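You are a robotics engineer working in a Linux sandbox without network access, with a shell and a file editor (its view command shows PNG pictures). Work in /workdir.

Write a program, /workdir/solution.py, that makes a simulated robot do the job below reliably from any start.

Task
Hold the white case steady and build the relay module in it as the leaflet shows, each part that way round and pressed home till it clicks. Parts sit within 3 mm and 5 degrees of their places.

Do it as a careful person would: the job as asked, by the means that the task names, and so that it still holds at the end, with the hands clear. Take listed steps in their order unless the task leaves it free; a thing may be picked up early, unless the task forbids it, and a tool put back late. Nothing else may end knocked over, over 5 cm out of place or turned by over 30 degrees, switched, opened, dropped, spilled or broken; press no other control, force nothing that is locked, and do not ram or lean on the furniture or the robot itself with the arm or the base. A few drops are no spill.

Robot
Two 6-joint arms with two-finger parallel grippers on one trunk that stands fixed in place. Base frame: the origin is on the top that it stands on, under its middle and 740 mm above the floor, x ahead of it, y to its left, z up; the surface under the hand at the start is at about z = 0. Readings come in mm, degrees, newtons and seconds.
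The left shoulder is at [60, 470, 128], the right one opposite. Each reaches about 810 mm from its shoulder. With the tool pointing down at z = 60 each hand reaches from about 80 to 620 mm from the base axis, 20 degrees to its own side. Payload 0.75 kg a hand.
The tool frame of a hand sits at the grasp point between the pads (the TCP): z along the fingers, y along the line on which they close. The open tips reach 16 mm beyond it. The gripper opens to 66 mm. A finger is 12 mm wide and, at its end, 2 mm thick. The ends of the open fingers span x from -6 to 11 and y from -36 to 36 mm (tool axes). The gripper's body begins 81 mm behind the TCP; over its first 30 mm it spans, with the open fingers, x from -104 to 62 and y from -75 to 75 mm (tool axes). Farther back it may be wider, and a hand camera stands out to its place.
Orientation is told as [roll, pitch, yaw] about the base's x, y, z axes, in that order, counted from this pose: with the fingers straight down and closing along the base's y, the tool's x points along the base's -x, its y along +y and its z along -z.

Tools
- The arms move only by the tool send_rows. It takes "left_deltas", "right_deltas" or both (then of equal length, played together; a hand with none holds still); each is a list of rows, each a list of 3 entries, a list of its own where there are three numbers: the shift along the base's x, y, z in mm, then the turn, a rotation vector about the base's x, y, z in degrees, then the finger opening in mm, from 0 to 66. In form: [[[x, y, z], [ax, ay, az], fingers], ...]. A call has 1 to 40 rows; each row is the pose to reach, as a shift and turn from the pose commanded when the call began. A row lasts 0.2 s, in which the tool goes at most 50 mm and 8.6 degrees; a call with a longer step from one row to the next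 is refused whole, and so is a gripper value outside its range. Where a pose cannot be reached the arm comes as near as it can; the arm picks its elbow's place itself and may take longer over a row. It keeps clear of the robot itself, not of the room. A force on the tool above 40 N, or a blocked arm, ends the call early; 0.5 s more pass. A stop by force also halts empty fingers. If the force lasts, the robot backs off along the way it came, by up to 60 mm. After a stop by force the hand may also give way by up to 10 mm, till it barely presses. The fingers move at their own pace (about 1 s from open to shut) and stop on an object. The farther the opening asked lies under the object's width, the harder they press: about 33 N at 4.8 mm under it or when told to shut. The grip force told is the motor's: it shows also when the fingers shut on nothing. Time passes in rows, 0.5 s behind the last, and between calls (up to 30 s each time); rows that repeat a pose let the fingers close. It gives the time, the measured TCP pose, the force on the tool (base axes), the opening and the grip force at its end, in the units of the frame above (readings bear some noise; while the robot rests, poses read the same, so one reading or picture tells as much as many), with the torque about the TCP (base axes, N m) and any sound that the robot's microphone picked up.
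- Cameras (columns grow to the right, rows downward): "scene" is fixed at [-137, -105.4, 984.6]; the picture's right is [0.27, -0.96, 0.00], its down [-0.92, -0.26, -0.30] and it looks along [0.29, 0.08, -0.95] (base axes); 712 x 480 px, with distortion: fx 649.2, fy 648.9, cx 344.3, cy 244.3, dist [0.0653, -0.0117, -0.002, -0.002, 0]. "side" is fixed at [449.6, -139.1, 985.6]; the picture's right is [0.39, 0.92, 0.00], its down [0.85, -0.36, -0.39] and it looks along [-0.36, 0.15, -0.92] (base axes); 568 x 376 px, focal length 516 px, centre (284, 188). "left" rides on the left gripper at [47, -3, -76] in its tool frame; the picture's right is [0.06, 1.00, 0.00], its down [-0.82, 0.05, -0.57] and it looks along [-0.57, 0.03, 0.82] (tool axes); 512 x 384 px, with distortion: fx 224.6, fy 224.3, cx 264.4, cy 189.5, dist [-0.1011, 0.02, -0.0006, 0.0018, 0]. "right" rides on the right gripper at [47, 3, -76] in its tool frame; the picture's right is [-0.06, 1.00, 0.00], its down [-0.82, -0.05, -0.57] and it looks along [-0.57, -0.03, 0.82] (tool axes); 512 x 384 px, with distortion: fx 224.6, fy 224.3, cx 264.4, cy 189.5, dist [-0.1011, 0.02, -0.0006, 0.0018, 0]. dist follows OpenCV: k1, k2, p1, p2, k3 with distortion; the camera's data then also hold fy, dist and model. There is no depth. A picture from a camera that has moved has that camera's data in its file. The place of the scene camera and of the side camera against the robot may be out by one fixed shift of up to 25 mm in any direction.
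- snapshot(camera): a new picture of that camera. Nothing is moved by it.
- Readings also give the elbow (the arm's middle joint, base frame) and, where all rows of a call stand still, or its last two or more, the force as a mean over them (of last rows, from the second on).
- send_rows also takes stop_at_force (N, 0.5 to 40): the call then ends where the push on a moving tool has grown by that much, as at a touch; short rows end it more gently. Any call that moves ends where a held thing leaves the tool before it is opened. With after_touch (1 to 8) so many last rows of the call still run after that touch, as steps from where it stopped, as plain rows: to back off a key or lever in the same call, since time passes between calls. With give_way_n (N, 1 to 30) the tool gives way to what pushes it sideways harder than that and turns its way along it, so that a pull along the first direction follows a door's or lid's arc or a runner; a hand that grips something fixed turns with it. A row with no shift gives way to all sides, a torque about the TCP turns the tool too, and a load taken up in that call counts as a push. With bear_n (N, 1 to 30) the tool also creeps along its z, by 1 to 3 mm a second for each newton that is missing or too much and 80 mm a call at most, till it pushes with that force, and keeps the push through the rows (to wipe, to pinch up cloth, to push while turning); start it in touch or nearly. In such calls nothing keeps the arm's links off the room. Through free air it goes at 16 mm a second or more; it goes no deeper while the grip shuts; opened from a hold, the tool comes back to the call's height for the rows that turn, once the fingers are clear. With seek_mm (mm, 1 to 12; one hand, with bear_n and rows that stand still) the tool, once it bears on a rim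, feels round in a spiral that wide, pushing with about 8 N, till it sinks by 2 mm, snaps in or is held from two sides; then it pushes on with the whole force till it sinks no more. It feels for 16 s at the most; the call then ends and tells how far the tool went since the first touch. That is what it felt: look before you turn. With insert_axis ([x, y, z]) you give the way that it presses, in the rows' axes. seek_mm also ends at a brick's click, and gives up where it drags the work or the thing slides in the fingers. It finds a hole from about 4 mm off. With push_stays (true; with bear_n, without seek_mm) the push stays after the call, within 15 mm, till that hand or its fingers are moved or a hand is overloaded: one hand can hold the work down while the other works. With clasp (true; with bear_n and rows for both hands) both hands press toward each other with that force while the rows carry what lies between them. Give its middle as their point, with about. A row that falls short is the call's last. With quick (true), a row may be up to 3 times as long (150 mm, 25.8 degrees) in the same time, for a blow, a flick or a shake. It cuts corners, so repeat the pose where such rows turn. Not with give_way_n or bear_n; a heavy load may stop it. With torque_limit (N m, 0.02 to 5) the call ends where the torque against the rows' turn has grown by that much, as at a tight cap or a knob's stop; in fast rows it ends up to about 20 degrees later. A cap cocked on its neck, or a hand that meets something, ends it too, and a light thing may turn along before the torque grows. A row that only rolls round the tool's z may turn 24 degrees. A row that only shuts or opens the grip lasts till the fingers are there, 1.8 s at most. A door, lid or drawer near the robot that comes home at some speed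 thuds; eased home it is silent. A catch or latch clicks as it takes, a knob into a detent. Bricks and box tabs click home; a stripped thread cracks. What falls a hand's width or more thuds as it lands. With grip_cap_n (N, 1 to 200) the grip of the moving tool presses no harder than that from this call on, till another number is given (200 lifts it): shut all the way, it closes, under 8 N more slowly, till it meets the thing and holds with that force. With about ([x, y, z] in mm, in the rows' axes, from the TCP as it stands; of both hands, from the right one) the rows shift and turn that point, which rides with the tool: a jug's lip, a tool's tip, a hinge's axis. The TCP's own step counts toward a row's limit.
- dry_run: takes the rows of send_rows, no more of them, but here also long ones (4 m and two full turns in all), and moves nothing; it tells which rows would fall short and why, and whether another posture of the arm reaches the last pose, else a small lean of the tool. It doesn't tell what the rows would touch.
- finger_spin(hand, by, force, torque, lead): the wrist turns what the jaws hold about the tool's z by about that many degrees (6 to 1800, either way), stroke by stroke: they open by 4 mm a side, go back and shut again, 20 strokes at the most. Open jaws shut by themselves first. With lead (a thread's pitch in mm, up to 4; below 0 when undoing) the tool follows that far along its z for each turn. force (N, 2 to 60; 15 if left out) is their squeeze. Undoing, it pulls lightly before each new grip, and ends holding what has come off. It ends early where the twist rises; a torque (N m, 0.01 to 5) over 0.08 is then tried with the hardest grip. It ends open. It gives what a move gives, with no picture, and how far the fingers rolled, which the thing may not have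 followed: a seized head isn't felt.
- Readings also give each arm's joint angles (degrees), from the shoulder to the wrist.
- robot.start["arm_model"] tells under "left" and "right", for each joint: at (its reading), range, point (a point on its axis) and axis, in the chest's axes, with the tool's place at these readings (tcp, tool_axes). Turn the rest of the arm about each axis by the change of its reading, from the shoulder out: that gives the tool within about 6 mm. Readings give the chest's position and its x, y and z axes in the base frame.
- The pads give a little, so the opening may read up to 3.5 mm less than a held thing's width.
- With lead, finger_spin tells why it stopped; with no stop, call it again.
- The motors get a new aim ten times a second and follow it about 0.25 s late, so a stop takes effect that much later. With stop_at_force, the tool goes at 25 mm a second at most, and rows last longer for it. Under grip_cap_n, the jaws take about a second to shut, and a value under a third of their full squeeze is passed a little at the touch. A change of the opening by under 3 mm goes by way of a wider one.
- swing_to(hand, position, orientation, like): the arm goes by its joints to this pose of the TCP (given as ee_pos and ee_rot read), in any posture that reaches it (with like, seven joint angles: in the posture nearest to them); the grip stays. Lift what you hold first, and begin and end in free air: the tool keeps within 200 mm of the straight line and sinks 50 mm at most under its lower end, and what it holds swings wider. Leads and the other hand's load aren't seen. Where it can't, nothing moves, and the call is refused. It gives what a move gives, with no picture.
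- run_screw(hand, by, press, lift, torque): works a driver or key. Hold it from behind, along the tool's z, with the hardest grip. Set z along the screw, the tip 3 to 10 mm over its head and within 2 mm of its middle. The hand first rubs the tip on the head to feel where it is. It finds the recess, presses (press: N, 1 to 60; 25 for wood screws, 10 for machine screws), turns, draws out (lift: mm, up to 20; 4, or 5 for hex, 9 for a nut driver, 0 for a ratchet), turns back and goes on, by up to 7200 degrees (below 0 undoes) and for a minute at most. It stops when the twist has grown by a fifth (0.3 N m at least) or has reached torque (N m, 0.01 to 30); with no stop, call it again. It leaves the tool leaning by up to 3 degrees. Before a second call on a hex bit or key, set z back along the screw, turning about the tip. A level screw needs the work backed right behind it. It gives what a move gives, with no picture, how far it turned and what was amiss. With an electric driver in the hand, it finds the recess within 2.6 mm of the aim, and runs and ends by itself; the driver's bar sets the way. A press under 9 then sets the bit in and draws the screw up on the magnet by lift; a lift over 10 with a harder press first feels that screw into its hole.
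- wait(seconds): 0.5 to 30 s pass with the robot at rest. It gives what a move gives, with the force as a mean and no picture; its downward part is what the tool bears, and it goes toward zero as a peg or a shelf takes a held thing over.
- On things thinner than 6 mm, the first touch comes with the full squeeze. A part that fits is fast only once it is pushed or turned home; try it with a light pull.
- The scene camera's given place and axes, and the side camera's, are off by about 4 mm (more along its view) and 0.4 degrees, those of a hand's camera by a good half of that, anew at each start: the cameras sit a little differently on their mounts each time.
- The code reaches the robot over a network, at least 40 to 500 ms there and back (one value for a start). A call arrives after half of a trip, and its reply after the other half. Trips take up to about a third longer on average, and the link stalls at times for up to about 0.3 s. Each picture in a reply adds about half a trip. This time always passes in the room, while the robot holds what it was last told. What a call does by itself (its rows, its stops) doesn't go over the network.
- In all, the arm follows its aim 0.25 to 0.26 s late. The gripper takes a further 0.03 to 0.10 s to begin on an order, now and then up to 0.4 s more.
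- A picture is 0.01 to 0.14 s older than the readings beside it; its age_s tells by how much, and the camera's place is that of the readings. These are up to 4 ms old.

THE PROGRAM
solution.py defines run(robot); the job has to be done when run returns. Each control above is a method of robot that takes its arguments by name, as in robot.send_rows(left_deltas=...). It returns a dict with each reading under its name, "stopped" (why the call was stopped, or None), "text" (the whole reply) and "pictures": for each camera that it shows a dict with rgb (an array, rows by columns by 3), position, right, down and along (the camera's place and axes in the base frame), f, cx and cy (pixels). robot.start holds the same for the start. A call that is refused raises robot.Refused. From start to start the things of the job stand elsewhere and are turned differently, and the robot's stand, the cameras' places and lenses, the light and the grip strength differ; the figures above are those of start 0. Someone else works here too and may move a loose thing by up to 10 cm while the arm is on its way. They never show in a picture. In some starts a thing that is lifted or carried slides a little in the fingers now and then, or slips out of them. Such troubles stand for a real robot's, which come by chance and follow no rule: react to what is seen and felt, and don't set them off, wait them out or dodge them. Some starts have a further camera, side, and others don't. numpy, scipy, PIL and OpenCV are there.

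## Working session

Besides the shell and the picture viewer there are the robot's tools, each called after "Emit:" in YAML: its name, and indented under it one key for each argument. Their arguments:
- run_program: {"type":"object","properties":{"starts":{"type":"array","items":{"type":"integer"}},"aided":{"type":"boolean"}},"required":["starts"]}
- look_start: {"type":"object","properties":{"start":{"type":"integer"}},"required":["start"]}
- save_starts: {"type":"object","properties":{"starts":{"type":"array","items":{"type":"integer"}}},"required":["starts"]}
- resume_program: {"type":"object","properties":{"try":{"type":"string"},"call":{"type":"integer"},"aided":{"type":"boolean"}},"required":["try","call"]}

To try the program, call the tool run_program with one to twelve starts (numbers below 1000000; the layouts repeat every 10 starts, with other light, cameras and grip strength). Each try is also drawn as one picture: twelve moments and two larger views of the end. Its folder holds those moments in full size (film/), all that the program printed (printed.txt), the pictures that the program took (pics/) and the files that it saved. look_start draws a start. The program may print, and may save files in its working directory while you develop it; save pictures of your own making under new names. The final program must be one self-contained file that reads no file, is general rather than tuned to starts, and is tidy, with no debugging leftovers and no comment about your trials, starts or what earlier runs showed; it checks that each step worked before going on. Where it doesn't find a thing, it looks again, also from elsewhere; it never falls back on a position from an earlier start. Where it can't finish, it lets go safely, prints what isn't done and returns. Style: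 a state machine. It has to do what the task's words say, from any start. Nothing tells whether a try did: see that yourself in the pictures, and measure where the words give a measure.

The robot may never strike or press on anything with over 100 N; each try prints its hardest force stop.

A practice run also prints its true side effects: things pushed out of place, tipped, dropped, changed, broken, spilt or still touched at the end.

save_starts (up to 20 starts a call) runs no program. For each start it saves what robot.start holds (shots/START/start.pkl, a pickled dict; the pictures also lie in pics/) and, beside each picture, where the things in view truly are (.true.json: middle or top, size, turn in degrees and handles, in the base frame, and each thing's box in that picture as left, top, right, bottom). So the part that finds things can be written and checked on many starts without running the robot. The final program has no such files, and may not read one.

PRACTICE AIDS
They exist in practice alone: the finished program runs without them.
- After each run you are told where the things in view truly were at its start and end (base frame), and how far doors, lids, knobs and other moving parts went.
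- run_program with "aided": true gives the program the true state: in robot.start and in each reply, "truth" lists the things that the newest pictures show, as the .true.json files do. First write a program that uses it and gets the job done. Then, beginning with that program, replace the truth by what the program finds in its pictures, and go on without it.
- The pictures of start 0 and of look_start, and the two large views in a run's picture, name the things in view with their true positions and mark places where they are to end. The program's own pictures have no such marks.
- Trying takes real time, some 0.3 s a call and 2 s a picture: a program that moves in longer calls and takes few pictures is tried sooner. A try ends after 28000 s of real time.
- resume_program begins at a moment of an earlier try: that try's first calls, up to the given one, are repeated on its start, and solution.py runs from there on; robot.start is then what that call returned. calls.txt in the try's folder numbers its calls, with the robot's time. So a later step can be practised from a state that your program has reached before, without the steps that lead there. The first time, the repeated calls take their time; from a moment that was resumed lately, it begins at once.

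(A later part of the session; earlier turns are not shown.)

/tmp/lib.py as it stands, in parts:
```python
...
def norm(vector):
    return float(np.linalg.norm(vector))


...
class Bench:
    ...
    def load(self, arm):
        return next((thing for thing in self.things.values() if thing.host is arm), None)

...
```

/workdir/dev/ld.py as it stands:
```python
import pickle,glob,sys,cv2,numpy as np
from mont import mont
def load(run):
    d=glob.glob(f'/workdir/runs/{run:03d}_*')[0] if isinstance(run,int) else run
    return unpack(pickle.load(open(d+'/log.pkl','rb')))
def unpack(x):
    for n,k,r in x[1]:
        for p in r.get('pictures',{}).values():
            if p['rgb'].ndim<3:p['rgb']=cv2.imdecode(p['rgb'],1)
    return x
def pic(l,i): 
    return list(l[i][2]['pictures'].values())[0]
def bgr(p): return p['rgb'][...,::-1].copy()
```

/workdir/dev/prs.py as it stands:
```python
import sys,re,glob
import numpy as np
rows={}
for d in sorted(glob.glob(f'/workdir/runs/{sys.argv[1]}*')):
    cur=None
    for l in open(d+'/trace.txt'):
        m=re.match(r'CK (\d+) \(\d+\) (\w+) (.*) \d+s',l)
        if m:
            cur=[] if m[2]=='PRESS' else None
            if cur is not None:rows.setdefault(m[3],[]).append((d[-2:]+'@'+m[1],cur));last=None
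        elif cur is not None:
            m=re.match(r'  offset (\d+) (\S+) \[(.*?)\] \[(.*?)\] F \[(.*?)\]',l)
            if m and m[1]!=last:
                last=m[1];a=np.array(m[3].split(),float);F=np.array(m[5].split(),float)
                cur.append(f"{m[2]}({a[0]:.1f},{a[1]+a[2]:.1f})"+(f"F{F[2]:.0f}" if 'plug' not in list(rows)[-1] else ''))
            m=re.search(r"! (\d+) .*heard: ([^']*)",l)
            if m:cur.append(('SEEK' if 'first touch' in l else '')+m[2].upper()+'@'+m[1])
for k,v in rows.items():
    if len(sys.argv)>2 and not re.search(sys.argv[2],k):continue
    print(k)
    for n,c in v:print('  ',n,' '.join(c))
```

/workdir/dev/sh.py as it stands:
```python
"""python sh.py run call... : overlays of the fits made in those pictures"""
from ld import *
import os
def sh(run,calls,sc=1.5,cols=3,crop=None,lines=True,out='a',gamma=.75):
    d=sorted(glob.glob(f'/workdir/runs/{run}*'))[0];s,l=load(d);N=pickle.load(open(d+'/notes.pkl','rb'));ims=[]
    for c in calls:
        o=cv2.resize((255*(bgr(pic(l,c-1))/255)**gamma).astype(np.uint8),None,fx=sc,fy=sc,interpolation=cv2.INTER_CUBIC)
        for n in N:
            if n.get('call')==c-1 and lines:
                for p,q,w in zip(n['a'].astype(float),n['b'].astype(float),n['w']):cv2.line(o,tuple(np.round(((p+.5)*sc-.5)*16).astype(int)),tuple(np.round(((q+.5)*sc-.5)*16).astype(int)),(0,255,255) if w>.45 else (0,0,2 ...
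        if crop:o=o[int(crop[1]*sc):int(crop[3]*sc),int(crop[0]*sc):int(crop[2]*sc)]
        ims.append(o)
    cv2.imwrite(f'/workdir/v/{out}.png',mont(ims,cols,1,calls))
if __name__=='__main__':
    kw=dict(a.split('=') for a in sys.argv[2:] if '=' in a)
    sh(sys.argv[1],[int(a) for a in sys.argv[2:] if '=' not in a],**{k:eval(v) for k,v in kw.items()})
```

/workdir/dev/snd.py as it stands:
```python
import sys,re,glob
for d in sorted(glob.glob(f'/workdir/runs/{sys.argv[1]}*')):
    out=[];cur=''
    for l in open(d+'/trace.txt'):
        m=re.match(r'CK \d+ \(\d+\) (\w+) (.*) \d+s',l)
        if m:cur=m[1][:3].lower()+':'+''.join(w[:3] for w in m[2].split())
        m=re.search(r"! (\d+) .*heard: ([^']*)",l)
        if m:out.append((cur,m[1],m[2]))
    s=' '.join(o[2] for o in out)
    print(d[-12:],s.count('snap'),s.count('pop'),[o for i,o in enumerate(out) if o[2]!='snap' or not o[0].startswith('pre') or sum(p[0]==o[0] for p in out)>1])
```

```bash
cd /workdir; awk '/CK 338/,/CK 420/' runs/040_start53/trace.txt | cut -c1-250 | head -70; grep -v '^ \|^CK' runs/040_start53/trace.txt | head -30
```

```text
CK 338 (338) PRESS display 929s
  offset 338 10.2 [-0.2  0.3  0. ] [-0.1 -0.2  0. ] F [-1.3 -2.9  0.6] case [198.4  19.9  -0.9] -101.0 [ 4.  -1.2  7. ]
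  offset 340 4.6 [-3.3  0.4  0. ] [ 0.1  0.8 -0.2] F [ 1.5  4.5 15.6] case [198.4  19.9  -0.9] -101.0 [3.3 0.1 6.1]
  ! 341 ['heard: pop']
  offset 341 3.2 [-3.4  0.3  0. ] [ 0.1  0.9 -0.2] F [ 1.1  1.6 19.3] case [198.4  19.9  -0.9] -101.0 [ 4.1 -0.4  5.6]
  ! 343 ['the right tool went since the first touch: [0.5, 1.5, -4.8]', 'heard: snap', 'stopped in row 3 (right hand): it sank and bears again, or is held from two sides; the commanded pose is now the measured one']
  offset 343 -1.3 [-3.6 -0.   0. ] [-0.6 -1.  -0.3] F [ 0.7  1.1 12.2] case [198.4  19.9  -0.9] -101.0 [ 3.1 -0.7  6.6]
CK 343 (343) RELEASE display 964s
   see 347 case sup 0.85 n 631 [-0.   0.2  0.5  0.4 -2.2  0.1] tilt 1.2 z -0.4
   see 347 display sup 0.96 n 110 [-0.8  0.1 -1.2 -0.   0.2 -0.3] tilt 1.0 z 49.7
CK 347 (347) CHOOSE display 972s
  plan 16 take 16 display y180p-0 hold 16 y0p-50 x (-89.3, 0)
CK 347 (347) HOLD display 972s
CK 347 (347) PICK display 972s
   rate 350 right case q 0.77 sup 0.86 at [198.  21.  -1.] -101 tilt 1.0
   see 352 case sup 0.82 n 601 [ 0.7  0.3  0.6  0.  -0.2  0. ] tilt 1.1 z -0.1
   see 352 display sup 0.94 n 116 [-0.9  0.1 -1.4 -0.   0.1 -0.4] tilt 1.0 z 49.8
CK 355 (355) PRESS display 993s
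  offset 355 -1.4 [-0.9  0.1  0. ] [-0.   0.1 -0.4] F [-1.2 -2.5  3.6] case [198.5  19.9  -0.1] -100.9 [-0.6  0.3  0. ]
  offset 356 -1.5 [-1.   0.1  0. ] [-0.   0.2 -0.3] F [ 1.9  6.  13.4] case [198.5  19.9  -0.1] -100.9 [-0.5  0.4 -0.3]
  offset 357 -1.6 [-0.9  0.   0. ] [ 0.1  0.3 -0.3] F [ 2.5 10.  20.1] case [198.5  19.9  -0.1] -100.9 [-0.9  0.6  0.2]
  ! 358 ['heard: pop']
  ! 359 ['the right tool went since the first touch: [-1.1, -0.6, -0.1]', 'heard: snap', 'stopped in row 3 (right hand): it sank and bears again, or is held from two sides; the commanded pose is now the measured one']
  offset 359 -2.0 [ 0.7 -0.5  0. ] [ 0.4 -1.3 -0.4] F [ 1.6  4.4 14.3] case [198.5  19.9  -0.1] -100.9 [-0.7 -2.8 -2.5]
CK 359 (359) RELEASE display 1012s
   see 363 case sup 0.88 n 581 [-0.2 -0.7 -1.5 -0.1  0.8 -0.1] tilt 0.4 z -1.6
   see 363 display sup 0.97 n 121 [ 0.1  0.1  0.3 -0.   0.1 -0.3] tilt 0.4 z 49.5
CK 363 (363) CHOOSE display 1021s
  ! 364 ['every row is in reach']
  ! 365 ['every row is in reach']
  ! 366 ['every row is in reach']
  ! 367 ['every row is in reach']
  ! 368 ['every row is in reach']
  ! 369 ["right hand would fall short: row 1 (row 1: the arm would meet the robot's body; short by 43.0 mm and 30.0 degrees; another posture of the arm reaches the last pose)"]
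  ! 370 ['every row is in reach']
  ! 371 ['every row is in reach']
  ! 372 ['every row is in reach']
  ! 373 ['every row is in reach']
  ! 374 ['every row is in reach']
  ! 375 ['every row is in reach']
  plan 10 take 11 plug 1 y-90p24 hold 16 y0p-45 x (-89.3, 0)
CK 375 (375) HOLD front left plug 1027s
   rate 383 left case q 0.62 sup 0.86 at [198.  19.   2.] -101 tilt 0.7
   rate 383 left case q 0.62 sup 0.86 at [198.  19.   2.] -101 tilt 0.7
   rate 383 left case q 0.64 sup 0.86 at [198.  19.   2.] -101 tilt 0.7
   see 385 case sup 0.82 n 135 [ 1.1  0.3 -0.3  0.1  0.1  0.2] tilt 0.5 z 1.2
CK 391 (391) PICK front left plug 1059s
   rate 393 right plug 1 q 0.83 sup 0.91 at [  67. -194.    5.] -108 tilt 0.9
   rate 393 right plug 1 q 0.47 sup 0.64 at [  65. -193.  -14.] -18 tilt 0.7
   rate 393 right plug 1 q 0.41 sup 0.50 at [  67. -194.    2.] 71 tilt 1.4
   rate 393 right plug 1 q 0.43 sup 0.61 at [  65. -194.  -12.] 161 tilt 0.6
   see 395 plug 1 sup 0.94 n 64 [-0.3  1.2 -3.3 -0.9 -0.1 -0.4] tilt 1.8 z 1.6
   see 402 plug 1 sup 0.92 n 56 [ 0.   0.1 -1.1 -0.2 -0.  -0. ] tilt 2.3 z 48.7
CK 402 (402) ALIGN front left plug 1090s
   see 404 plug 1 sup 0.83 n 56 [-0. -0. -0. -0.  0. -0.] tilt 0.5 z 57.6
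   rate 404 right case q 0.50 sup 0.69 at [200.  18.  -0.] -101 tilt 0.6
   rate 404 right case q 0.52 sup 0.69 at [200.  18.  -0.] -101 tilt 0.6
   rate 404 right case q 0.52 sup 0.69 at [200.  18.  -0.] -101 tilt 0.6
   see 406 plug 1 sup 0.94 n 56 [ 0.  0. -0. -0. -0. -0.] tilt 0.3 z 8.2
   see 406 case sup 0.53 n 223 [ 0.  -0.2  0.3 -0.  -0.  -0.4] tilt 0.6 z -0.0
  offset 406 16.1 [ 1.4  0.  -7. ] [-0.2 -0.4  0.4] F [0.4 1.2 3.3] case [200.   17.8  -0. ] -101.1 [-0.5 -1.6 -4.6]
   see 410 plug 1 sup 0.92 n 56 [ 0.  0.  0.  0. -0.  0.] tilt 0.9 z 15.2
   see 410 case sup 0.61 n 252 [ 0.2  0.4 -0.2  0.3  0.  -0. ] tilt 0.9 z -0.2
  offset 410 10.4 [-0.3  0.   0.5] [-0.1  0.2 -0.2] F [ 0.3  6.6 -2.7] case [200.4  17.4  -0.2] -101.1 [ 0.4  0.2 -4.7]
CK 410 (410) PRESS front left plug 1127s
  offset 410 10.4 [-0.3  0.   0.5] [-0.1  0.2 -0.2] F [ 0.3  6.6 -2.7] case [200.4  17.4  -0.2] -101.1 [ 0.4  0.2 -4.7]
   see 412 plug 1 sup 0.86 n 50 [ 0.  0. -0. -0. -0. -0.] tilt 0.9 z 16.1
   see 412 case sup 0.66 n 243 [0.2 0.4 0.  0.2 0.  0. ] tilt 1.1 z -0.2
  offset 412 8.3 [0.6 0.  1.6] [-0.2 -0.  -0.1] F [-3.3 16.3  0.8] case [200.8  17.2  -0.2] -101.1 [ 1.5 -0.7 -5.2]
   see 414 plug 1 sup 0.93 n 50 [ 0.  0. -0. -0. -0. -0.] tilt 0.9 z 16.4
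RELAY: the plug 4 is not where it was
CHOOSE: there is no room to put the back left plug in
CHOOSE: there is no room to put the back left plug in
CHOOSE: there is no room to put the back left plug in
CHOOSE: there is no room to put the back left plug in
CHOOSE: there is no room to put the back left plug in
CHOOSE: there is no room to put the back left plug in
Not done: back left plug
real 2005s cpu 102s
```

```bash
cd /workdir/dev; python snd.py 040 | cut -c1-600; for s in 50 51 52 53 54 55 56 57 58 59; do echo == $s; grep -v '^ \|^CK' ../runs/040_start$s/trace.txt | head -12; done; ls ../runs/040_start58 | grep -v ck_
```

```text
/040_start50 14 0 []
/040_start51 14 0 []
/040_start52 14 0 []
/040_start53 15 2 [('pre:dis', '341', 'pop'), ('pre:dis', '343', 'snap'), ('pre:dis', '358', 'pop'), ('pre:dis', '359', 'snap'), ('rel:frorigplu', '610', 'snap')]
/040_start54 14 0 []
/040_start55 14 0 []
/040_start56 14 0 []
/040_start57 14 0 []
/040_start58 17 3 [('pre:dis', '356', 'snap, pop, pop'), ('rel:dis', '357', 'snap'), ('pre:dis', '370', 'pop'), ('pre:dis', '371', 'snap'), ('rel:frorigplu', '545', 'snap')]
/040_start59 14 0 []
== 50
RELAY: the plug 2 has moved
The module is built.
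real 1941s cpu 81s
== 51
PRESS: the plug 4 did not click home
The module is built.
real 2504s cpu 80s
== 52
PRESS: the plug 1 did not click home
ALIGN: the case is not where it was
PRESS: the plug 3 did not click home
The module is built.
real 3026s cpu 94s
== 53
RELAY: the plug 4 is not where it was
CHOOSE: there is no room to put the back left plug in
CHOOSE: there is no room to put the back left plug in
CHOOSE: there is no room to put the back left plug in
CHOOSE: there is no room to put the back left plug in
CHOOSE: there is no room to put the back left plug in
CHOOSE: there is no room to put the back left plug in
Not done: back left plug
real 2005s cpu 102s
== 54
FIND: no free way for the left arm
PRESS: the plug 4 did not click home
The module is built.
real 2073s cpu 87s
== 55
ALIGN: the plug 1 would not line up
PRESS: the plug 3 did not click home
The module is built.
real 2863s cpu 86s
== 56
RELAY: the right arm was held up: out of reach
PICK: the plug 4 has moved
The module is built.
real 2102s cpu 76s
== 57
PICK: swing_to was refused: it found no way there; nothing moved
PRESS: the plug 4 did not click home
The module is built.
real 2137s cpu 85s
== 58
HOLD: the case is not where it was
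The module is built.
real 1978s cpu 85s
== 59
RELAY: the plug 3 is not where it was
The module is built.
real 2387s cpu 104s
calls.txt
film
film.png
log.pkl
notes.pkl
pics
printed.txt
solution.py
trace.txt
```

```bash
cd /workdir/dev; timeout 300 python prs.py 040 'board|relay|conv|fuse|radio' | cut -c1-160 | head -120
```

```text
board
   50@57 9.7(0.3,-0.1)F-6 0.9(-0.1,0.1)F6 SNAP@60
   51@59 8.1(-0.3,0.6) SNAP@61
   52@70 8.7(-0.2,0.4) -0.2(-0.9,0.4) SNAP@73
   53@69 9.5(0.6,0.4) SNAP@71
   54@73 9.6(-0.1,-0.3) SNAP@75
   55@61 9.0(0.2,0.3) -0.3(-0.0,-0.3) SNAP@64
   56@55 7.3(-0.6,0.0) 0.2(-0.1,-0.8) SNAP@58
   57@81 8.1(0.5,0.0) SNAP@83
   58@71 9.6(0.9,0.1) 0.3(-0.1,-0.4) SNAP@74
   59@92 9.1(0.5,0.0) SNAP@94
orange relay 1
   50@103 8.7(-0.1,0.2)F0 3.1(-0.7,1.0)F11 SNAP@106
   51@95 8.0(0.6,0.1) 2.4(-0.6,0.2) SNAP@98
   52@109 9.6(0.2,-0.4) 3.8(0.5,0.5) SEEKSNAP@112
   53@104 9.0(-0.5,0.0) 3.0(-1.3,0.0) SNAP@107
   54@112 8.2(-0.0,-0.1) 3.8(0.2,0.2) SEEKSNAP@115
   55@99 9.1(-0.1,0.4) 2.8(0.0,-0.2) SNAP@102
   56@95 7.8(0.6,-0.3) 4.6(-1.0,0.9) SEEKSNAP@98
   57@128 7.6(-0.2,0.1) 4.4(-1.0,0.4) SEEKSNAP@131
   58@107 8.5(-0.4,-0.1) 2.7(-1.0,-0.4) SNAP@110
   59@129 8.7(-0.3,0.1) 2.9(-0.6,0.0) SNAP@132
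blue relay 1
   50@127 8.1(-0.5,0.4)F-3 4.5(-1.0,0.8)F10 SEEKSNAP@130
   51@120 8.0(0.1,-0.1) 3.2(-0.5,-0.1) SNAP@123
   52@145 8.5(0.5,-0.4) 2.5(-0.1,0.2) SNAP@148
   53@140 7.8(0.0,0.5) 5.4(-1.9,-0.6) SEEKSNAP@143
   54@141 7.2(-0.2,0.0) 1.5(0.1,0.2) SNAP@144
   55@136 7.4(0.3,-0.5) 3.5(0.4,0.5) SNAP@139
   56@128 9.0(0.1,0.4) 2.6(-0.5,0.4) SNAP@131
   57@167 8.4(0.4,-0.5) 3.1(-1.2,0.1) SNAP@170
   58@140 9.2(-0.1,-0.6) 3.4(-1.1,-0.2) SNAP@143
   59@153 8.2(-0.2,0.3) 4.6(-0.3,-0.5) SEEKSNAP@156
blue relay 2
   50@157 7.7(0.3,-0.1)F0 2.7(-0.4,0.5)F10 SNAP@160
   51@146 7.7(-0.0,-0.2) 1.4(-0.2,0.0) SNAP@149
   52@176 8.9(0.1,-0.3) 3.4(-0.2,0.7) SNAP@179
   53@166 8.0(0.2,-0.2) 2.8(-1.0,0.1) SNAP@169
   54@166 6.8(0.2,-0.4) 3.3(0.2,0.5) SNAP@169
   55@171 7.5(0.4,-0.1) 1.7(0.5,0.8) SNAP@174
   56@152 8.0(0.6,0.3) 2.7(-0.8,0.9) SNAP@155
   57@191 9.5(-0.3,0.3) SNAP@193
   58@164 7.3(-0.5,0.2) 3.1(-0.7,-0.2) SNAP@167
   59@178 9.0(0.3,0.0) 4.5(-1.0,-0.4) SEEKSNAP@181
orange relay 2
   50@180 8.5(-0.3,-0.4)F3 SNAP@182
   51@176 7.9(0.1,0.6) 4.1(0.2,0.5) SEEKSNAP@179
   52@204 8.5(-0.1,-0.5) 6.3(-0.7,1.0) SEEKSNAP@207
   53@189 8.8(0.1,0.4) SNAP@191
   54@189 8.1(-0.2,-0.1) 0.3(0.2,0.0) SNAP@192
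   55@206 7.2(0.2,-0.5) 3.0(0.4,0.6) SNAP@209
   56@177 8.7(-0.1,0.0) 3.2(0.1,0.7) SNAP@180
   57@213 7.9(-0.1,0.5) SNAP@215
   58@189 8.1(0.5,-0.2) 3.4(0.3,-0.3) SNAP@192
   59@207 7.6(0.1,-0.4) 3.6(-0.5,0.1) SEEKSNAP@210
converter
   50@207 9.2(0.2,0.4)F1 3.6(0.7,-0.1)F13 SEEKSNAP@210
   51@201 8.1(-0.0,0.2) 3.1(-0.3,-0.3) SNAP@204
   52@229 7.7(-0.2,0.1) 5.7(-0.4,0.1) SEEKSNAP@232
   53@217 7.6(0.4,0.1) 1.3(1.0,0.0) SNAP@220
   54@213 8.1(-0.6,0.0) 3.5(-0.7,0.8) SNAP@216
   55@234 9.2(0.5,0.2) 0.7(0.2,0.5) SNAP@237
   56@206 7.8(0.0,0.1) 2.1(-0.7,0.8) SNAP@209
   57@248 9.4(-0.7,0.0) 2.1(-0.9,-0.2) SNAP@251
   58@212 7.6(0.5,-0.2) SNAP@214
   59@241 9.2(-0.5,0.4) 3.2(-0.4,0.2) SNAP@244
fuse
   50@243 9.9(-0.8,0.6)F-2 3.4(0.2,0.2)F11 SNAP@246
   51@230 9.7(-0.1,0.4) 2.9(0.7,0.2) SNAP@233
   52@261 9.0(0.2,0.7) 2.0(0.2,-0.3) SNAP@264
   53@239 8.4(0.6,0.2) 1.9(-0.8,0.7) SNAP@242
   54@236 8.3(-0.2,-0.1) 0.5(0.3,0.0) SNAP@239
   55@260 8.7(0.3,-0.2) 0.3(-0.4,0.3) SNAP@263
   56@230 7.9(0.5,-0.2) SNAP@232
   57@271 8.1(-0.0,0.3) 1.8(-0.5,0.4) SNAP@274
   58@236 8.0(0.3,-0.4) 1.8(-0.6,0.1) SNAP@239
   59@266 9.0(0.3,-0.3) 2.2(0.8,0.1) SNAP@269
radio
   50@267 8.3(-0.4,0.4)F0 1.0(-0.1,0.4)F9 SNAP@270
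   51@261 9.1(-0.3,0.3) 1.9(0.6,0.8) SNAP@264
   52@283 8.6(0.0,0.0) 2.7(0.5,0.5) SNAP@286
   53@261 8.0(-0.2,0.1) 1.9(0.0,1.2) SNAP@264
   54@276 8.3(-0.2,-0.2) 2.2(-0.5,0.5) SNAP@279
   55@286 9.4(-0.1,-0.2) 3.3(0.4,1.1) SNAP@289
   56@257 7.6(0.5,-0.4) 2.2(0.5,0.6) SNAP@260
   57@298 8.3(-0.0,-0.2) 2.0(-0.3,0.3) SNAP@301
   58@261 8.6(-0.5,0.2) 2.1(0.3,0.3) SNAP@264
   59@290 8.4(-0.4,0.0) 2.1(0.3,0.6) SNAP@293
```

```bash
cd /workdir/dev; timeout 300 python prs.py 040 'plug' | cut -c1-200 | head -120
```

```text
front left plug
   50@440 11.3(-0.6,-0.3) 8.7(-1.3,-0.7) 8.3(-0.9,-0.7) 7.8(-0.5,-0.7) SNAP@447 2.3(-0.2,-0.4)
   51@460 11.3(0.2,-0.3) 7.7(1.8,-0.7) 6.8(1.5,-0.5) 6.5(1.1,-0.7) 5.6(0.5,-0.8) SNAP@469 0.1(0.2,-1.1)
   52@428 10.8(-0.2,0.2) 10.2(-0.2,-2.7) 10.1(-0.4,-2.9) 10.1(-0.5,-3.0) 10.1(-0.7,-3.2) 10.4(-0.8,-3.4) 10.6(-1.0,-3.7)
   52@507 11.3(-0.5,-0.5) 9.0(-0.9,0.2) 8.4(-0.8,0.2) 6.5(-0.4,0.2) SNAP@514 2.6(0.2,0.4)
   53@410 10.4(-0.3,0.5) 8.3(0.6,1.6) 7.7(0.3,1.5) 7.1(-0.2,1.4) SNAP@417 1.4(-0.6,1.2)
   53@445 1.4(-0.4,-0.1) 1.8(-0.3,0.4) 1.8(-0.3,0.3) 1.8(-0.3,0.2) 1.6(-0.2,0.2) 1.4(-0.1,0.2) 1.2(-0.0,0.0)
   54@429 10.8(0.2,-0.5) 8.3(-1.0,-0.3) 8.1(-0.8,-0.2) 8.0(-0.7,-0.1) 7.6(-0.3,0.2) SNAP@438 1.9(-0.2,0.2)
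   55@522 11.3(0.2,-0.8) 8.7(0.2,-0.8) 6.7(0.2,-0.8) 5.2(0.0,-0.8) SNAP@529 0.5(-0.3,-1.0)
   56@401 10.6(0.0,-0.8) 9.0(1.0,-0.9) 7.4(0.3,-1.0) 5.6(0.4,-0.9) SNAP@408 2.3(0.4,-0.8)
   57@455 11.4(-0.2,-0.3) 8.1(0.1,-0.3) 6.9(0.0,-0.4) 5.2(-0.2,-0.6) SNAP@462 0.9(-0.2,-0.6)
   58@423 10.9(-0.4,0.0) 9.4(-0.5,0.2) 7.7(-0.3,0.0) 5.6(-0.3,0.1) SNAP@430 1.8(-0.0,0.0)
   58@478 0.8(-0.4,-0.5) 1.3(-0.1,0.7) 1.2(-0.2,0.6) 1.1(-0.3,0.6) 1.0(-0.4,0.5) 1.0(-0.4,0.5) 0.9(-0.5,0.5)
   59@469 11.3(-0.8,0.0) 8.3(0.4,0.4) 6.8(0.3,0.4) 6.6(0.1,0.3) SNAP@476 0.8(-0.5,0.1)
front right plug
   50@516 10.5(0.4,0.4) 8.1(-0.9,-0.1) 7.5(-0.6,-0.1) 6.9(-0.1,-0.1) SNAP@523 1.4(0.5,-0.5)
   51@561 11.1(-0.3,-0.7) 7.1(0.1,-1.9) 5.2(0.2,-2.0) 3.8(0.2,-1.9) SNAP@568 -0.1(0.1,-1.9)
   52@611 11.0(0.1,-0.4) 8.3(-0.9,-0.1) 7.0(-0.5,0.1) 6.5(-0.0,0.1) SNAP@618 0.5(0.2,-0.2)
   53@644 10.8(0.0,0.0) 7.2(-0.6,0.1) 6.9(-0.3,-0.1) 4.6(-0.4,-1.1) SNAP@651 0.3(-0.9,-1.3)
   54@505 11.3(-0.0,-0.6) 8.7(-0.8,-3.6) 8.6(-0.9,-3.7) 8.5(-0.8,-3.2) 8.6(-0.9,-3.4) 8.8(-0.2,-3.6) 8.5(0.3,-3.4)
   54@544 10.5(-0.2,-0.5) 8.2(-0.2,-0.8) 6.4(-0.1,-0.8) 4.6(-0.1,-0.9) SNAP@551 0.4(-0.2,-1.0)
   55@584 11.3(0.1,-0.2) 6.4(0.2,-2.1) 5.9(0.4,-2.2) 6.0(0.3,-2.0) 3.1(-0.7,-1.9) SNAP@593 0.1(-0.7,-2.1)
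   56@532 10.6(0.2,-0.7) 7.4(0.4,-0.6) 6.4(0.4,-0.6) 4.5(0.5,-0.7) SNAP@539 0.4(0.5,-0.8)
   57@554 10.2(0.1,-0.5) 7.6(0.4,-0.7) 6.3(0.5,-0.7) 4.9(0.2,-0.6) SNAP@561 0.6(0.0,-0.6)
   58@584 10.6(0.6,0.3) 7.1(1.3,-0.1) 6.2(1.5,-1.3) 5.8(1.1,-1.6) 5.2(0.6,-2.2) 4.9(0.3,-2.3) 4.6(-0.0,-2.3) SNAP@597
   59@544 11.9(0.0,-1.0) 6.6(-0.3,-1.7) 4.2(0.0,-1.7) 3.7(-0.2,-1.7) SNAP@551 -0.2(-0.7,-1.8)
back right plug
   50@602 11.6(0.2,-0.7) 6.9(-0.1,-0.9) 5.7(-0.1,-0.9) 4.0(0.1,-1.0) SNAP@609 -0.5(-0.1,-1.0)
   51@669 10.2(0.2,-0.7) 7.9(-1.5,-3.6) 7.9(-1.9,-3.1) 7.9(-1.7,-3.0) 7.9(-1.6,-2.9) 7.9(-1.0,-2.9) 8.1(0.1,-3.0)
   51@723 11.5(0.2,-0.7) 7.6(0.1,-0.2) 5.7(0.6,0.0) 4.0(0.6,0.1) SNAP@730 -0.3(0.6,0.0)
   52@683 11.5(0.4,-0.3) 8.0(0.8,2.3) 8.0(0.7,2.6) 7.9(0.9,2.8) 7.9(1.1,2.8) 7.9(1.4,2.9) 8.0(1.5,2.8)
   52@720 10.6(0.1,-0.3) 6.9(-0.9,-0.3) 6.7(-1.3,-0.2) 6.2(-0.4,-0.6) SNAP@727 0.1(0.2,-0.8)
   53@714 11.6(0.5,-0.2) 6.7(-1.5,-1.6) 5.3(-1.1,-1.5) 4.6(0.2,-1.1) SNAP@721 -0.9(-0.1,-1.5)
   54@606 10.5(-0.2,-0.9) 8.0(-0.7,-1.5) 5.9(-0.9,-1.4) 3.2(0.6,-1.6) SNAP@613 -0.5(0.6,-1.5)
   55@655 11.2(0.2,-0.4) 6.8(-0.5,2.4) 6.3(-0.2,3.1) 6.4(-0.3,3.3) 6.3(0.1,3.5) 6.2(-0.3,3.5) 6.5(-0.1,3.5)
   55@700 11.2(0.3,-0.7) 6.3(-1.0,-1.6) 4.3(0.0,-1.7) 2.8(-0.4,-1.8) SNAP@707 -1.0(0.5,-1.8)
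   56@602 11.6(-0.2,-0.7) 7.5(0.6,0.7) 5.4(-0.2,-0.5) 3.8(-0.3,-0.5) SNAP@609 -0.2(-0.2,-0.8)
   57@643 10.7(-0.5,0.0) 7.0(-0.6,-2.6) 5.6(-0.4,-2.5) 4.4(0.3,-2.4) SNAP@650 0.7(0.1,-2.3)
   58@704 12.2(0.0,-0.1) 7.6(-0.1,-2.5) 6.1(0.2,-1.8) 4.6(0.0,-1.7) SNAP@711 0.6(0.5,-1.8)
   59@678 10.7(0.3,-0.6) 7.7(-1.1,-1.4) 7.2(-0.7,-1.4) 6.7(-0.2,-1.4) 3.2(0.7,-1.7) SNAP@687 1.0(0.6,-1.8)
back left plug
   50@655 11.1(-0.3,-0.9) 7.9(0.5,-1.6) 6.8(0.6,-1.7) 5.0(0.3,-1.7) SNAP@662 1.2(0.1,-1.5)
   51@785 11.9(-0.4,-0.7) 7.1(1.1,-0.9) 6.3(0.5,-0.8) 5.9(0.1,-1.0) SNAP@792 -0.2(-0.8,-1.1)
   52@767 10.5(0.4,-0.6) 8.4(1.4,-1.9) 7.5(1.2,-1.9) 4.9(0.6,-1.9) SNAP@774 0.9(0.1,-1.8)
   54@655 10.6(0.2,-0.6) 8.3(1.3,-1.5) 6.6(0.2,-1.3) 4.9(0.0,-1.4) SNAP@662 1.0(-0.2,-1.3)
   55@743 11.5(-0.2,-0.3) 8.6(-0.5,0.2) 6.7(-0.1,0.1) 6.5(-0.2,0.2) 6.2(-0.1,0.0) 3.2(-0.1,0.1) SNAP@754 0.4(-0.2,0.0)
   56@692 10.7(0.4,0.2) 7.5(0.8,0.3) 6.3(0.5,0.4) 4.4(0.1,0.7) SNAP@699 0.2(-0.1,1.0)
   57@702 11.5(0.1,-0.1) 7.4(2.1,-3.1) 7.4(2.0,-3.5)
   57@735 11.4(-0.2,-0.6) 6.7(-1.4,-0.6) 5.7(-1.1,-0.7) 5.4(-0.9,-0.7) SNAP@742 -0.4(-0.6,-1.1)
   58@785 10.9(-0.1,-0.4) 8.5(0.3,-1.2) 6.6(0.1,-1.0) 5.1(0.2,-1.1) 4.4(-0.1,-1.1) SNAP@794 1.1(-0.1,-0.8)
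   59@730 11.1(0.5,-0.6) 7.8(0.1,-0.7) 5.4(-0.3,-0.8) 4.3(-0.2,-0.9) SNAP@737 0.1(-0.4,-0.9)
```

```bash
cd /workdir; awk '/CK 727/,0' runs/040_start53/trace.txt | cut -c1-220 | head -90; cat dev/plan_lib.py dev/keep.py
```

```text
CK 727 (727) CHOOSE back right plug 1922s
CHOOSE: there is no room to put the back left plug in
CK 727 (727) RECOVER back left plug 1922s
CK 731 (731) CHOOSE back left plug 1937s
CHOOSE: there is no room to put the back left plug in
CK 731 (731) RECOVER back left plug 1937s
CK 734 (734) CHOOSE back left plug 1946s
CHOOSE: there is no room to put the back left plug in
CK 734 (734) RECOVER back left plug 1946s
CK 737 (737) CHOOSE back left plug 1954s
CHOOSE: there is no room to put the back left plug in
CK 737 (737) RECOVER back left plug 1954s
CK 740 (740) CHOOSE back left plug 1961s
CHOOSE: there is no room to put the back left plug in
CK 740 (740) RECOVER back left plug 1962s
CK 743 (743) CHOOSE back left plug 1970s
CHOOSE: there is no room to put the back left plug in
CK 743 (743) RECOVER back left plug 1970s
CK 746 (746) CHOOSE back left plug 1978s
CK 746 (746) FINISH back left plug 1978s
 chart [ 0.2  0.3 -0.2  1.7 -3.3 -3.   0.4  0.5 -0.1 -3.2 -0.4  2.9] [-15.7  -0.5   2.4] [('tray', 250, -231, -69), ('case', 200, 51, -107), ('leaflet', 498, 89, -93), ('plug 4', 119, -375, 81)]
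Not done: back left plug
real 2005s cpu 102s
import pickle,glob,json,time,sys
exec(open('/tmp/lib.py').read())
def all_truth(st):
    T={}
    for f in glob.glob(f'/workdir/shots/{st}/pics/*.true.json')+glob.glob(f'/workdir/shots/{st+10}/pics/*.true.json'):
        for t in json.load(open(f))['things']:
            if not any(u['name']==t['name'] and norm(np.subtract(u['centre'],t['centre']))<8 for u in T.values()):T[len(T)]=t
    return list(T.values())
class R:pass
def desc(G):
    return f"y{yaw_of(G@FINGERS_DOWN):.0f}p{np.degrees(np.arcsin(G[:3,2]@(turn(z=yaw_of(G@FINGERS_DOWN))[:3,0])))*-1:.0f}" if G is not None else '-'
def mk(st):
    r=R();r.start=pickle.load(open(f'/workdir/shots/{st}/start.pkl','rb'));job=Job(r);from_truth(job,all_truth(st));return job
def plan_all(job,first=10,last=14):
    out=[];sc=[]
    for k,step in enumerate(STEPS[:last]):
        if k<first:job.things[step.name].put(job.case,step.home);continue
        parts=[job.things[step.name]] if step.name in job.things else [t for t in job.plugs if t.host is None]
        takes=sorted([o for p in parts for o in job.takes(step,p)],key=lambda o:-o.score);holds=job.holds(step)
        P=job.paired(takes,holds);sc.append(P.score)
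        if P.take:out.append(f"{P.score:.0f}({P.take.score:.0f},{P.hold.score:.0f},{ball_gaps(P.take.balls,P.hold.balls).min():.0f}) {desc(P.take.grasp)} H{desc(P.hold.grasp)}@{P.hold.grasp[0,3]-step.home[0,3]:.0f}")
        else:out.append(f'none({len(takes)},{len(holds)})')
        (P.take.thing if P.take else parts[0]).put(job.case,step.home)
    return sc,' | '.join(out)
exec(open('/tmp/lib.py').read())
import pickle,re
DATA=[]
for k,poses,t in pickle.load(open('/workdir/runs/038_start30/dry.pkl','rb')):
    m=re.search(r'\(row (\d+): (.*?); short by ([\d.]+) mm and ([\d.]+)(.*)',t)
    if m:
        i=int(m[1])-6
        DATA.append((k,poses,i,m[2],float(m[3])))
    else:DATA.append((k,poses,None,t,0))
```

```bash
cd /workdir; python - <<'E'
import json,glob
import numpy as np
for s in range(10):
    f=glob.glob(f'shots/{s}/pics/*scene.true.json') or glob.glob(f'shots/{s}/**/*scene*.true.json',recursive=True)
    T=json.load(open(f[0]))
    T=T if isinstance(T,list) else T.get('things',T)
    out=[]
    for t in T:
        k=t['name'].split()[-1]
        if k in('plug','board','hood','tray','case'):
            c=np.array(t['centre'][:2]);r=min(np.linalg.norm(c-b) for b in([60,470],[60,-470]))
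            out.append(f"{k}({c[0]:.0f},{c[1]:.0f},{t['yaw']:.0f}) r{r:.0f} p{np.linalg.norm(c):.0f}")
    print(s,' '.join(out))
E
```

```text
0 case(167,38,-64) r445 p171 board(55,281,-89) r189 p286 hood(224,262,-103) r265 p345 plug(-67,-113,-80) r379 p131 plug(64,-202,-64) r268 p212 plug(-2,-259,53) r220 p259 plug(-30,-343,121) r156 p344
1 case(111,19,-93) r454 p113 board(9,252,-63) r224 p252 hood(244,174,-58) r349 p300 plug(90,-140,-64) r331 p166 plug(62,-232,-96) r238 p240 plug(-9,-142,118) r335 p142 plug(65,-286,66) r184 p293
2 case(181,22,-56) r464 p182 board(48,278,-118) r192 p282 hood(224,274,-69) r256 p354 plug(102,-156,-121) r317 p186 plug(33,-155,-121) r316 p158 plug(66,-216,101) r254 p226 plug(56,-278,55) r192 p284
3 case(194,22,-101) r468 p195 board(45,249,-95) r222 p253 hood(197,290,-122) r226 p351 plug(96,-48,-71) r424 p107 plug(64,-191,-108) r279 p201 plug(26,-252,74) r221 p253 plug(122,-367,80) r120 p387
4 case(156,26,-56) r454 p158 board(-6,260,-69) r220 p260 hood(216,321,-109) r216 p387 plug(-14,-90,-114) r387 p91 plug(20,-154,-116) r319 p155 plug(-40,-235,71) r255 p238 plug(8,-229,117) r247 p229
5 case(142,18,-109) r459 p143 board(17,268,-78) r207 p269 hood(150,275,-103) r215 p313 plug(-26,-162,-80) r320 p164 plug(17,-161,-89) r312 p162 plug(-23,-214,75) r269 p215 plug(25,-211,109) r261 p212
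6 case(187,30,-67) r458 p189 board(-15,231,-110) r250 p231 hood(196,259,-121) r251 p325 plug(89,-126,-95) r345 p154 plug(42,-226,-57) r245 p230 plug(7,-300,81) r178 p300 plug(-43,-245,82) r247 p249
7 case(186,52,-104) r437 p193 board(55,269,-105) r201 p275 hood(215,304,-112) r227 p372 plug(73,-49,-82) r421 p88 plug(55,-133,-63) r337 p144 plug(72,-283,78) r187 p292 plug(69,-201,122) r269 p213
8 case(174,-5,-90) r479 p174 board(61,297,-71) r173 p303 hood(193,270,-103) r240 p332 plug(-9,-127,-65) r350 p127 plug(79,-178,-126) r293 p195 plug(18,-224,79) r250 p225 plug(4,-292,78) r187 p292
9 case(162,31,-122) r451 p165 board(50,249,-98) r221 p254 hood(276,300,-79) r275 p408 plug(93,-120,-98) r352 p152 plug(153,-136,-73) r347 p205 plug(123,-206,103) r271 p240 plug(90,-254,70) r218 p269
```

```bash
cd /workdir; awk '/CK 478/,/CK 560/' runs/040_start53/trace.txt | cut -c1-220 | tail -n +1 | head -110
```

```text
(no output)
```

```bash
cd /workdir; grep -n '^CK' runs/040_start53/trace.txt | sed -n 68,100p | cut -c1-100; awk '/^CK 523/,/^CK 590/' runs/040_start53/trace.txt | cut -c1-220 | grep -v 'every row' | head -70
```

```text
452:CK 375 (375) HOLD front left plug 1027s
457:CK 391 (391) PICK front left plug 1059s
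464:CK 402 (402) ALIGN front left plug 1090s
475:CK 410 (410) PRESS front left plug 1127s
492:CK 420 (420) RELEASE front left plug 1152s
495:CK 423 (423) CHOOSE front left plug 1159s
497:CK 423 (423) HOLD front left plug 1159s
502:CK 437 (437) PICK front left plug 1193s
507:CK 445 (445) PRESS front left plug 1222s
529:CK 459 (459) RELEASE front left plug 1260s
532:CK 463 (463) CHOOSE front left plug 1269s
541:CK 471 (471) MAKE_ROOM front right plug 1281s
547:CK 491 (491) CHOOSE front right plug 1346s
580:CK 523 (523) RELAY front right plug 1355s
588:CK 533 (533) RECOVER front right plug 1371s
589:CK 539 (539) CHOOSE front right plug 1377s
590:CK 539 (539) FIND front right plug 1377s
620:CK 562 (562) CHOOSE front right plug 1456s
653:CK 594 (594) RELAY front right plug 1467s
663:CK 613 (613) CHOOSE front right plug 1507s
665:CK 613 (613) HOLD front right plug 1507s
668:CK 623 (623) PICK front right plug 1527s
673:CK 634 (634) ALIGN front right plug 1576s
687:CK 644 (644) PRESS front right plug 1618s
704:CK 654 (654) RELEASE front right plug 1650s
707:CK 657 (657) CHOOSE front right plug 1659s
710:CK 659 (659) RELAY back right plug 1662s
719:CK 683 (683) CHOOSE back right plug 1732s
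721:CK 683 (683) HOLD back right plug 1732s
724:CK 692 (692) PICK back right plug 1748s
729:CK 703 (703) ALIGN back right plug 1807s
742:CK 714 (714) PRESS back right plug 1879s
759:CK 724 (724) RELEASE back right plug 1911s
CK 523 (523) RELAY front right plug 1355s
   rate 526 right plug 4 q 0.59 sup 0.79 at [ 124. -368.    7.] 77 tilt 0.5
   rate 526 right plug 4 q 0.26 sup 0.48 at [ 120. -368.   -2.] 165 tilt 1.0
   rate 526 right plug 4 q 0.39 sup 0.57 at [ 124. -368.    7.] -102 tilt 0.8
   rate 526 right plug 4 q 0.24 sup 0.43 at [ 127. -371.  -11.] -12 tilt 0.6
   rate 526 right plug 4 q 0.56 sup 0.78 at [ 124. -369.    6.] 80 tilt 1.5
   see 528 plug 4 sup 0.83 n 64 [-0.9 -0.2 -3.   0.1  0.2  1.1] tilt 0.4 z 3.3
RELAY: the plug 4 is not where it was
CK 533 (533) RECOVER front right plug 1371s
CK 539 (539) CHOOSE front right plug 1377s
CK 539 (539) FIND front right plug 1377s
   rate 542 scene plug 4 q 0.52 sup 0.74 at [ 123. -374.   -2.] -76 tilt 0.3
   rate 542 scene plug 4 q 0.39 sup 0.59 at [ 121. -375.   -0.] 14 tilt 0.2
   rate 542 scene plug 4 q 0.38 sup 0.57 at [ 124. -377.    3.] 104 tilt 0.3
   rate 542 scene plug 4 q 0.46 sup 0.67 at [ 121. -376.    1.] -167 tilt 0.4
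   rate 542 side plug 4 q 0.30 sup 0.45 at [ 129. -374.    1.] -157 tilt 0.9
   rate 542 side plug 4 q 0.26 sup 0.44 at [ 128. -371.   -1.] -67 tilt 0.4
   rate 542 side plug 4 q 0.28 sup 0.49 at [ 129. -374.   -2.] 22 tilt 0.2
   rate 542 side plug 4 q 0.25 sup 0.42 at [ 127. -370.   -3.] 113 tilt 0.6
   rate 544 right plug 4 q 0.25 sup 0.41 at [ 120. -376.    2.] -168 tilt 0.6
   rate 544 right plug 4 q 0.26 sup 0.39 at [ 121. -373.    0.] -78 tilt 0.4
   rate 544 right plug 4 q 0.20 sup 0.33 at [ 118. -373.   -4.] 12 tilt 0.2
   rate 544 right plug 4 q 0.30 sup 0.44 at [ 120. -372.   -1.] 103 tilt 0.1
   rate 544 right plug 4 q 0.30 sup 0.57 at [ 122. -375.   -5.] -6 tilt 0.3
   rate 544 right plug 4 q 0.49 sup 0.74 at [ 118. -375.    3.] 81 tilt 0.3
   rate 544 right plug 4 q 0.41 sup 0.65 at [ 121. -375.   -4.] 173 tilt 0.4
   rate 544 right plug 4 q 0.24 sup 0.40 at [ 119. -375.    2.] -96 tilt 0.3
   rate 544 right plug 4 q 0.33 sup 0.61 at [ 123. -374.   -6.] -8 tilt 0.2
   rate 544 right plug 4 q 0.51 sup 0.78 at [ 118. -375.    5.] 79 tilt 0.3
   rate 544 right plug 4 q 0.42 sup 0.74 at [ 122. -375.   -6.] 170 tilt 0.6
   rate 544 right plug 4 q 0.24 sup 0.41 at [ 118. -375.    3.] -99 tilt 0.4
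   rate 562 right plug 4 q 0.26 sup 0.36 at [ 120. -370.   -2.] 109 tilt 0.5
   rate 562 right plug 4 q 0.28 sup 0.38 at [ 119. -373.    5.] -162 tilt 0.5
   rate 562 right plug 4 q 0.30 sup 0.43 at [ 120. -371.    2.] -71 tilt 0.3
   rate 562 right plug 4 q 0.33 sup 0.45 at [ 118. -373.    3.] 20 tilt 0.4
   rate 562 right plug 4 q 0.36 sup 0.55 at [ 114. -376.   -2.] 172 tilt 2.4
   rate 562 right plug 4 q 0.42 sup 0.55 at [ 119. -374.    3.] -97 tilt 1.3
   rate 562 right plug 4 q 0.38 sup 0.59 at [ 116. -376.   -1.] -8 tilt 1.4
   rate 562 right plug 4 q 0.61 sup 0.76 at [ 118. -375.    2.] 81 tilt 0.3
 chart [ 0.2  0.3 -0.3  1.7 -3.2 -3.1  0.2  0.5 -0.  -3.1 -0.3  2.7] [-15.5  -0.9   2.6] [('tray', 250, -231, -69), ('case', 200, 50, -106), ('leaflet', 499, 88, -93), ('plug 2', 100, -52, -72), ('plug 3', 30, -255, 73),
CK 562 (562) CHOOSE front right plug 1456s
  ! 573 ["right hand would fall short: row 1 (row 1: the arm would meet the robot's body; short by 19.0 mm and 6.0 degrees; no clear posture reaches the last pose from here; it does with the tool turned by [-5.0, 14.0, 0
  ! 575 ["right hand would fall short: row 1 (row 1: the arm would meet the robot's body; short by 16.0 mm and 6.0 degrees; no clear posture reaches the last pose from here; it does with the tool turned by [14.0, 5.0, -1
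  ! 576 ["right hand would fall short: row 1 (row 1: the arm would meet the robot's body; short by 6.0 mm and 2.0 degrees; no clear posture reaches the last pose from here; it does with the tool turned by [14.0, 5.0, -1.
  ! 579 ["right hand would fall short: row 1 (row 1: the arm would meet the robot's body; short by 10.0 mm and 4.0 degrees; no clear posture reaches the last pose from here; it does with the tool turned by [14.0, 5.0, -2
  ! 583 ["right hand would fall short: row 1 (row 1: the arm would meet the robot's body; short by 23.0 mm and 7.0 degrees; no clear posture reaches the last pose from here; it does with the tool turned by [-5.0, 14.0, 0
  ! 584 ["right hand would fall short: row 1 (row 1: the arm would meet the robot's body; short by 9.0 mm and 3.0 degrees; no clear posture reaches the last pose from here; it does with the tool turned by [-5.0, 14.0, 0.
CK 594 (594) RELAY front right plug 1467s
   rate 598 left plug 2 q 0.75 sup 0.88 at [101. -51.  -2.] -72 tilt 1.8
   rate 598 left plug 2 q 0.35 sup 0.41 at [ 97. -50.   9.] 19 tilt 1.3
   rate 598 left plug 2 q 0.39 sup 0.49 at [100. -49.  -5.] 108 tilt 1.2
   rate 598 left plug 2 q 0.27 sup 0.36 at [ 97. -50.   5.] -163 tilt 0.5
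   see 600 plug 2 sup 0.81 n 110 [ 0.1 -0.6  0.5 -0.1  0.4  0.2] tilt 2.0 z -1.2
   see 606 plug 2 sup 0.67 n 98 [-0.1 -0.2 -0.3 -0.2 -0.  -0. ] tilt 2.2 z 43.2
   see 608 plug 2 sup 0.72 n 99 [ 0.  0.  0. -0.  0. -0.] tilt 2.4 z 112.1
   rate 608 left case q 0.67 sup 0.79 at [201.  51.  -0.] -106 tilt 0.4
  ! 610 ['heard: snap']
CK 613 (613) CHOOSE front right plug 1507s
  plan 12 take 15 plug 2 y90p-12 hold 13 y180p-54 x (89.3, 0)
CK 613 (613) HOLD front right plug 1507s
   rate 618 right case q 0.82 sup 0.88 at [202.  50.  -1.] -106 tilt 0.6
   see 620 case sup 0.89 n 135 [-0.2 -0.8  0.3 -0.1  0.3  0.2] tilt 0.7 z -0.3
CK 623 (623) PICK front right plug 1527s
   rate 625 left case q 0.67 sup 0.79 at [200.  50.  -1.] -106 tilt 0.5
   see 627 case sup 0.76 n 482 [ 0.3  0.3  0.4 -0.  -0.  -0. ] tilt 0.5 z -0.2
   see 627 plug 2 sup 0.83 n 102 [-0.1  0.  -0.3 -0.  -0.  -0.2] tilt 0.6 z 57.1
   see 634 plug 2 sup 0.70 n 97 [-0.2  0.1 -0.5  0.   0.1 -0.1] tilt 0.6 z 103.2
CK 634 (634) ALIGN front right plug 1576s
   see 636 plug 2 sup 0.64 n 97 [ 0.  -0.   0.   0.1  0.  -0. ] tilt 0.8 z 54.5
   rate 636 left case q 0.52 sup 0.73 at [198.  49.   1.] -106 tilt 0.9
```

```bash
cd /workdir/dev; timeout 100 python sh.py 040_start53 526 528 544 562 sc=1.6 cols=2 && echo ok
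```

```text
ok
```

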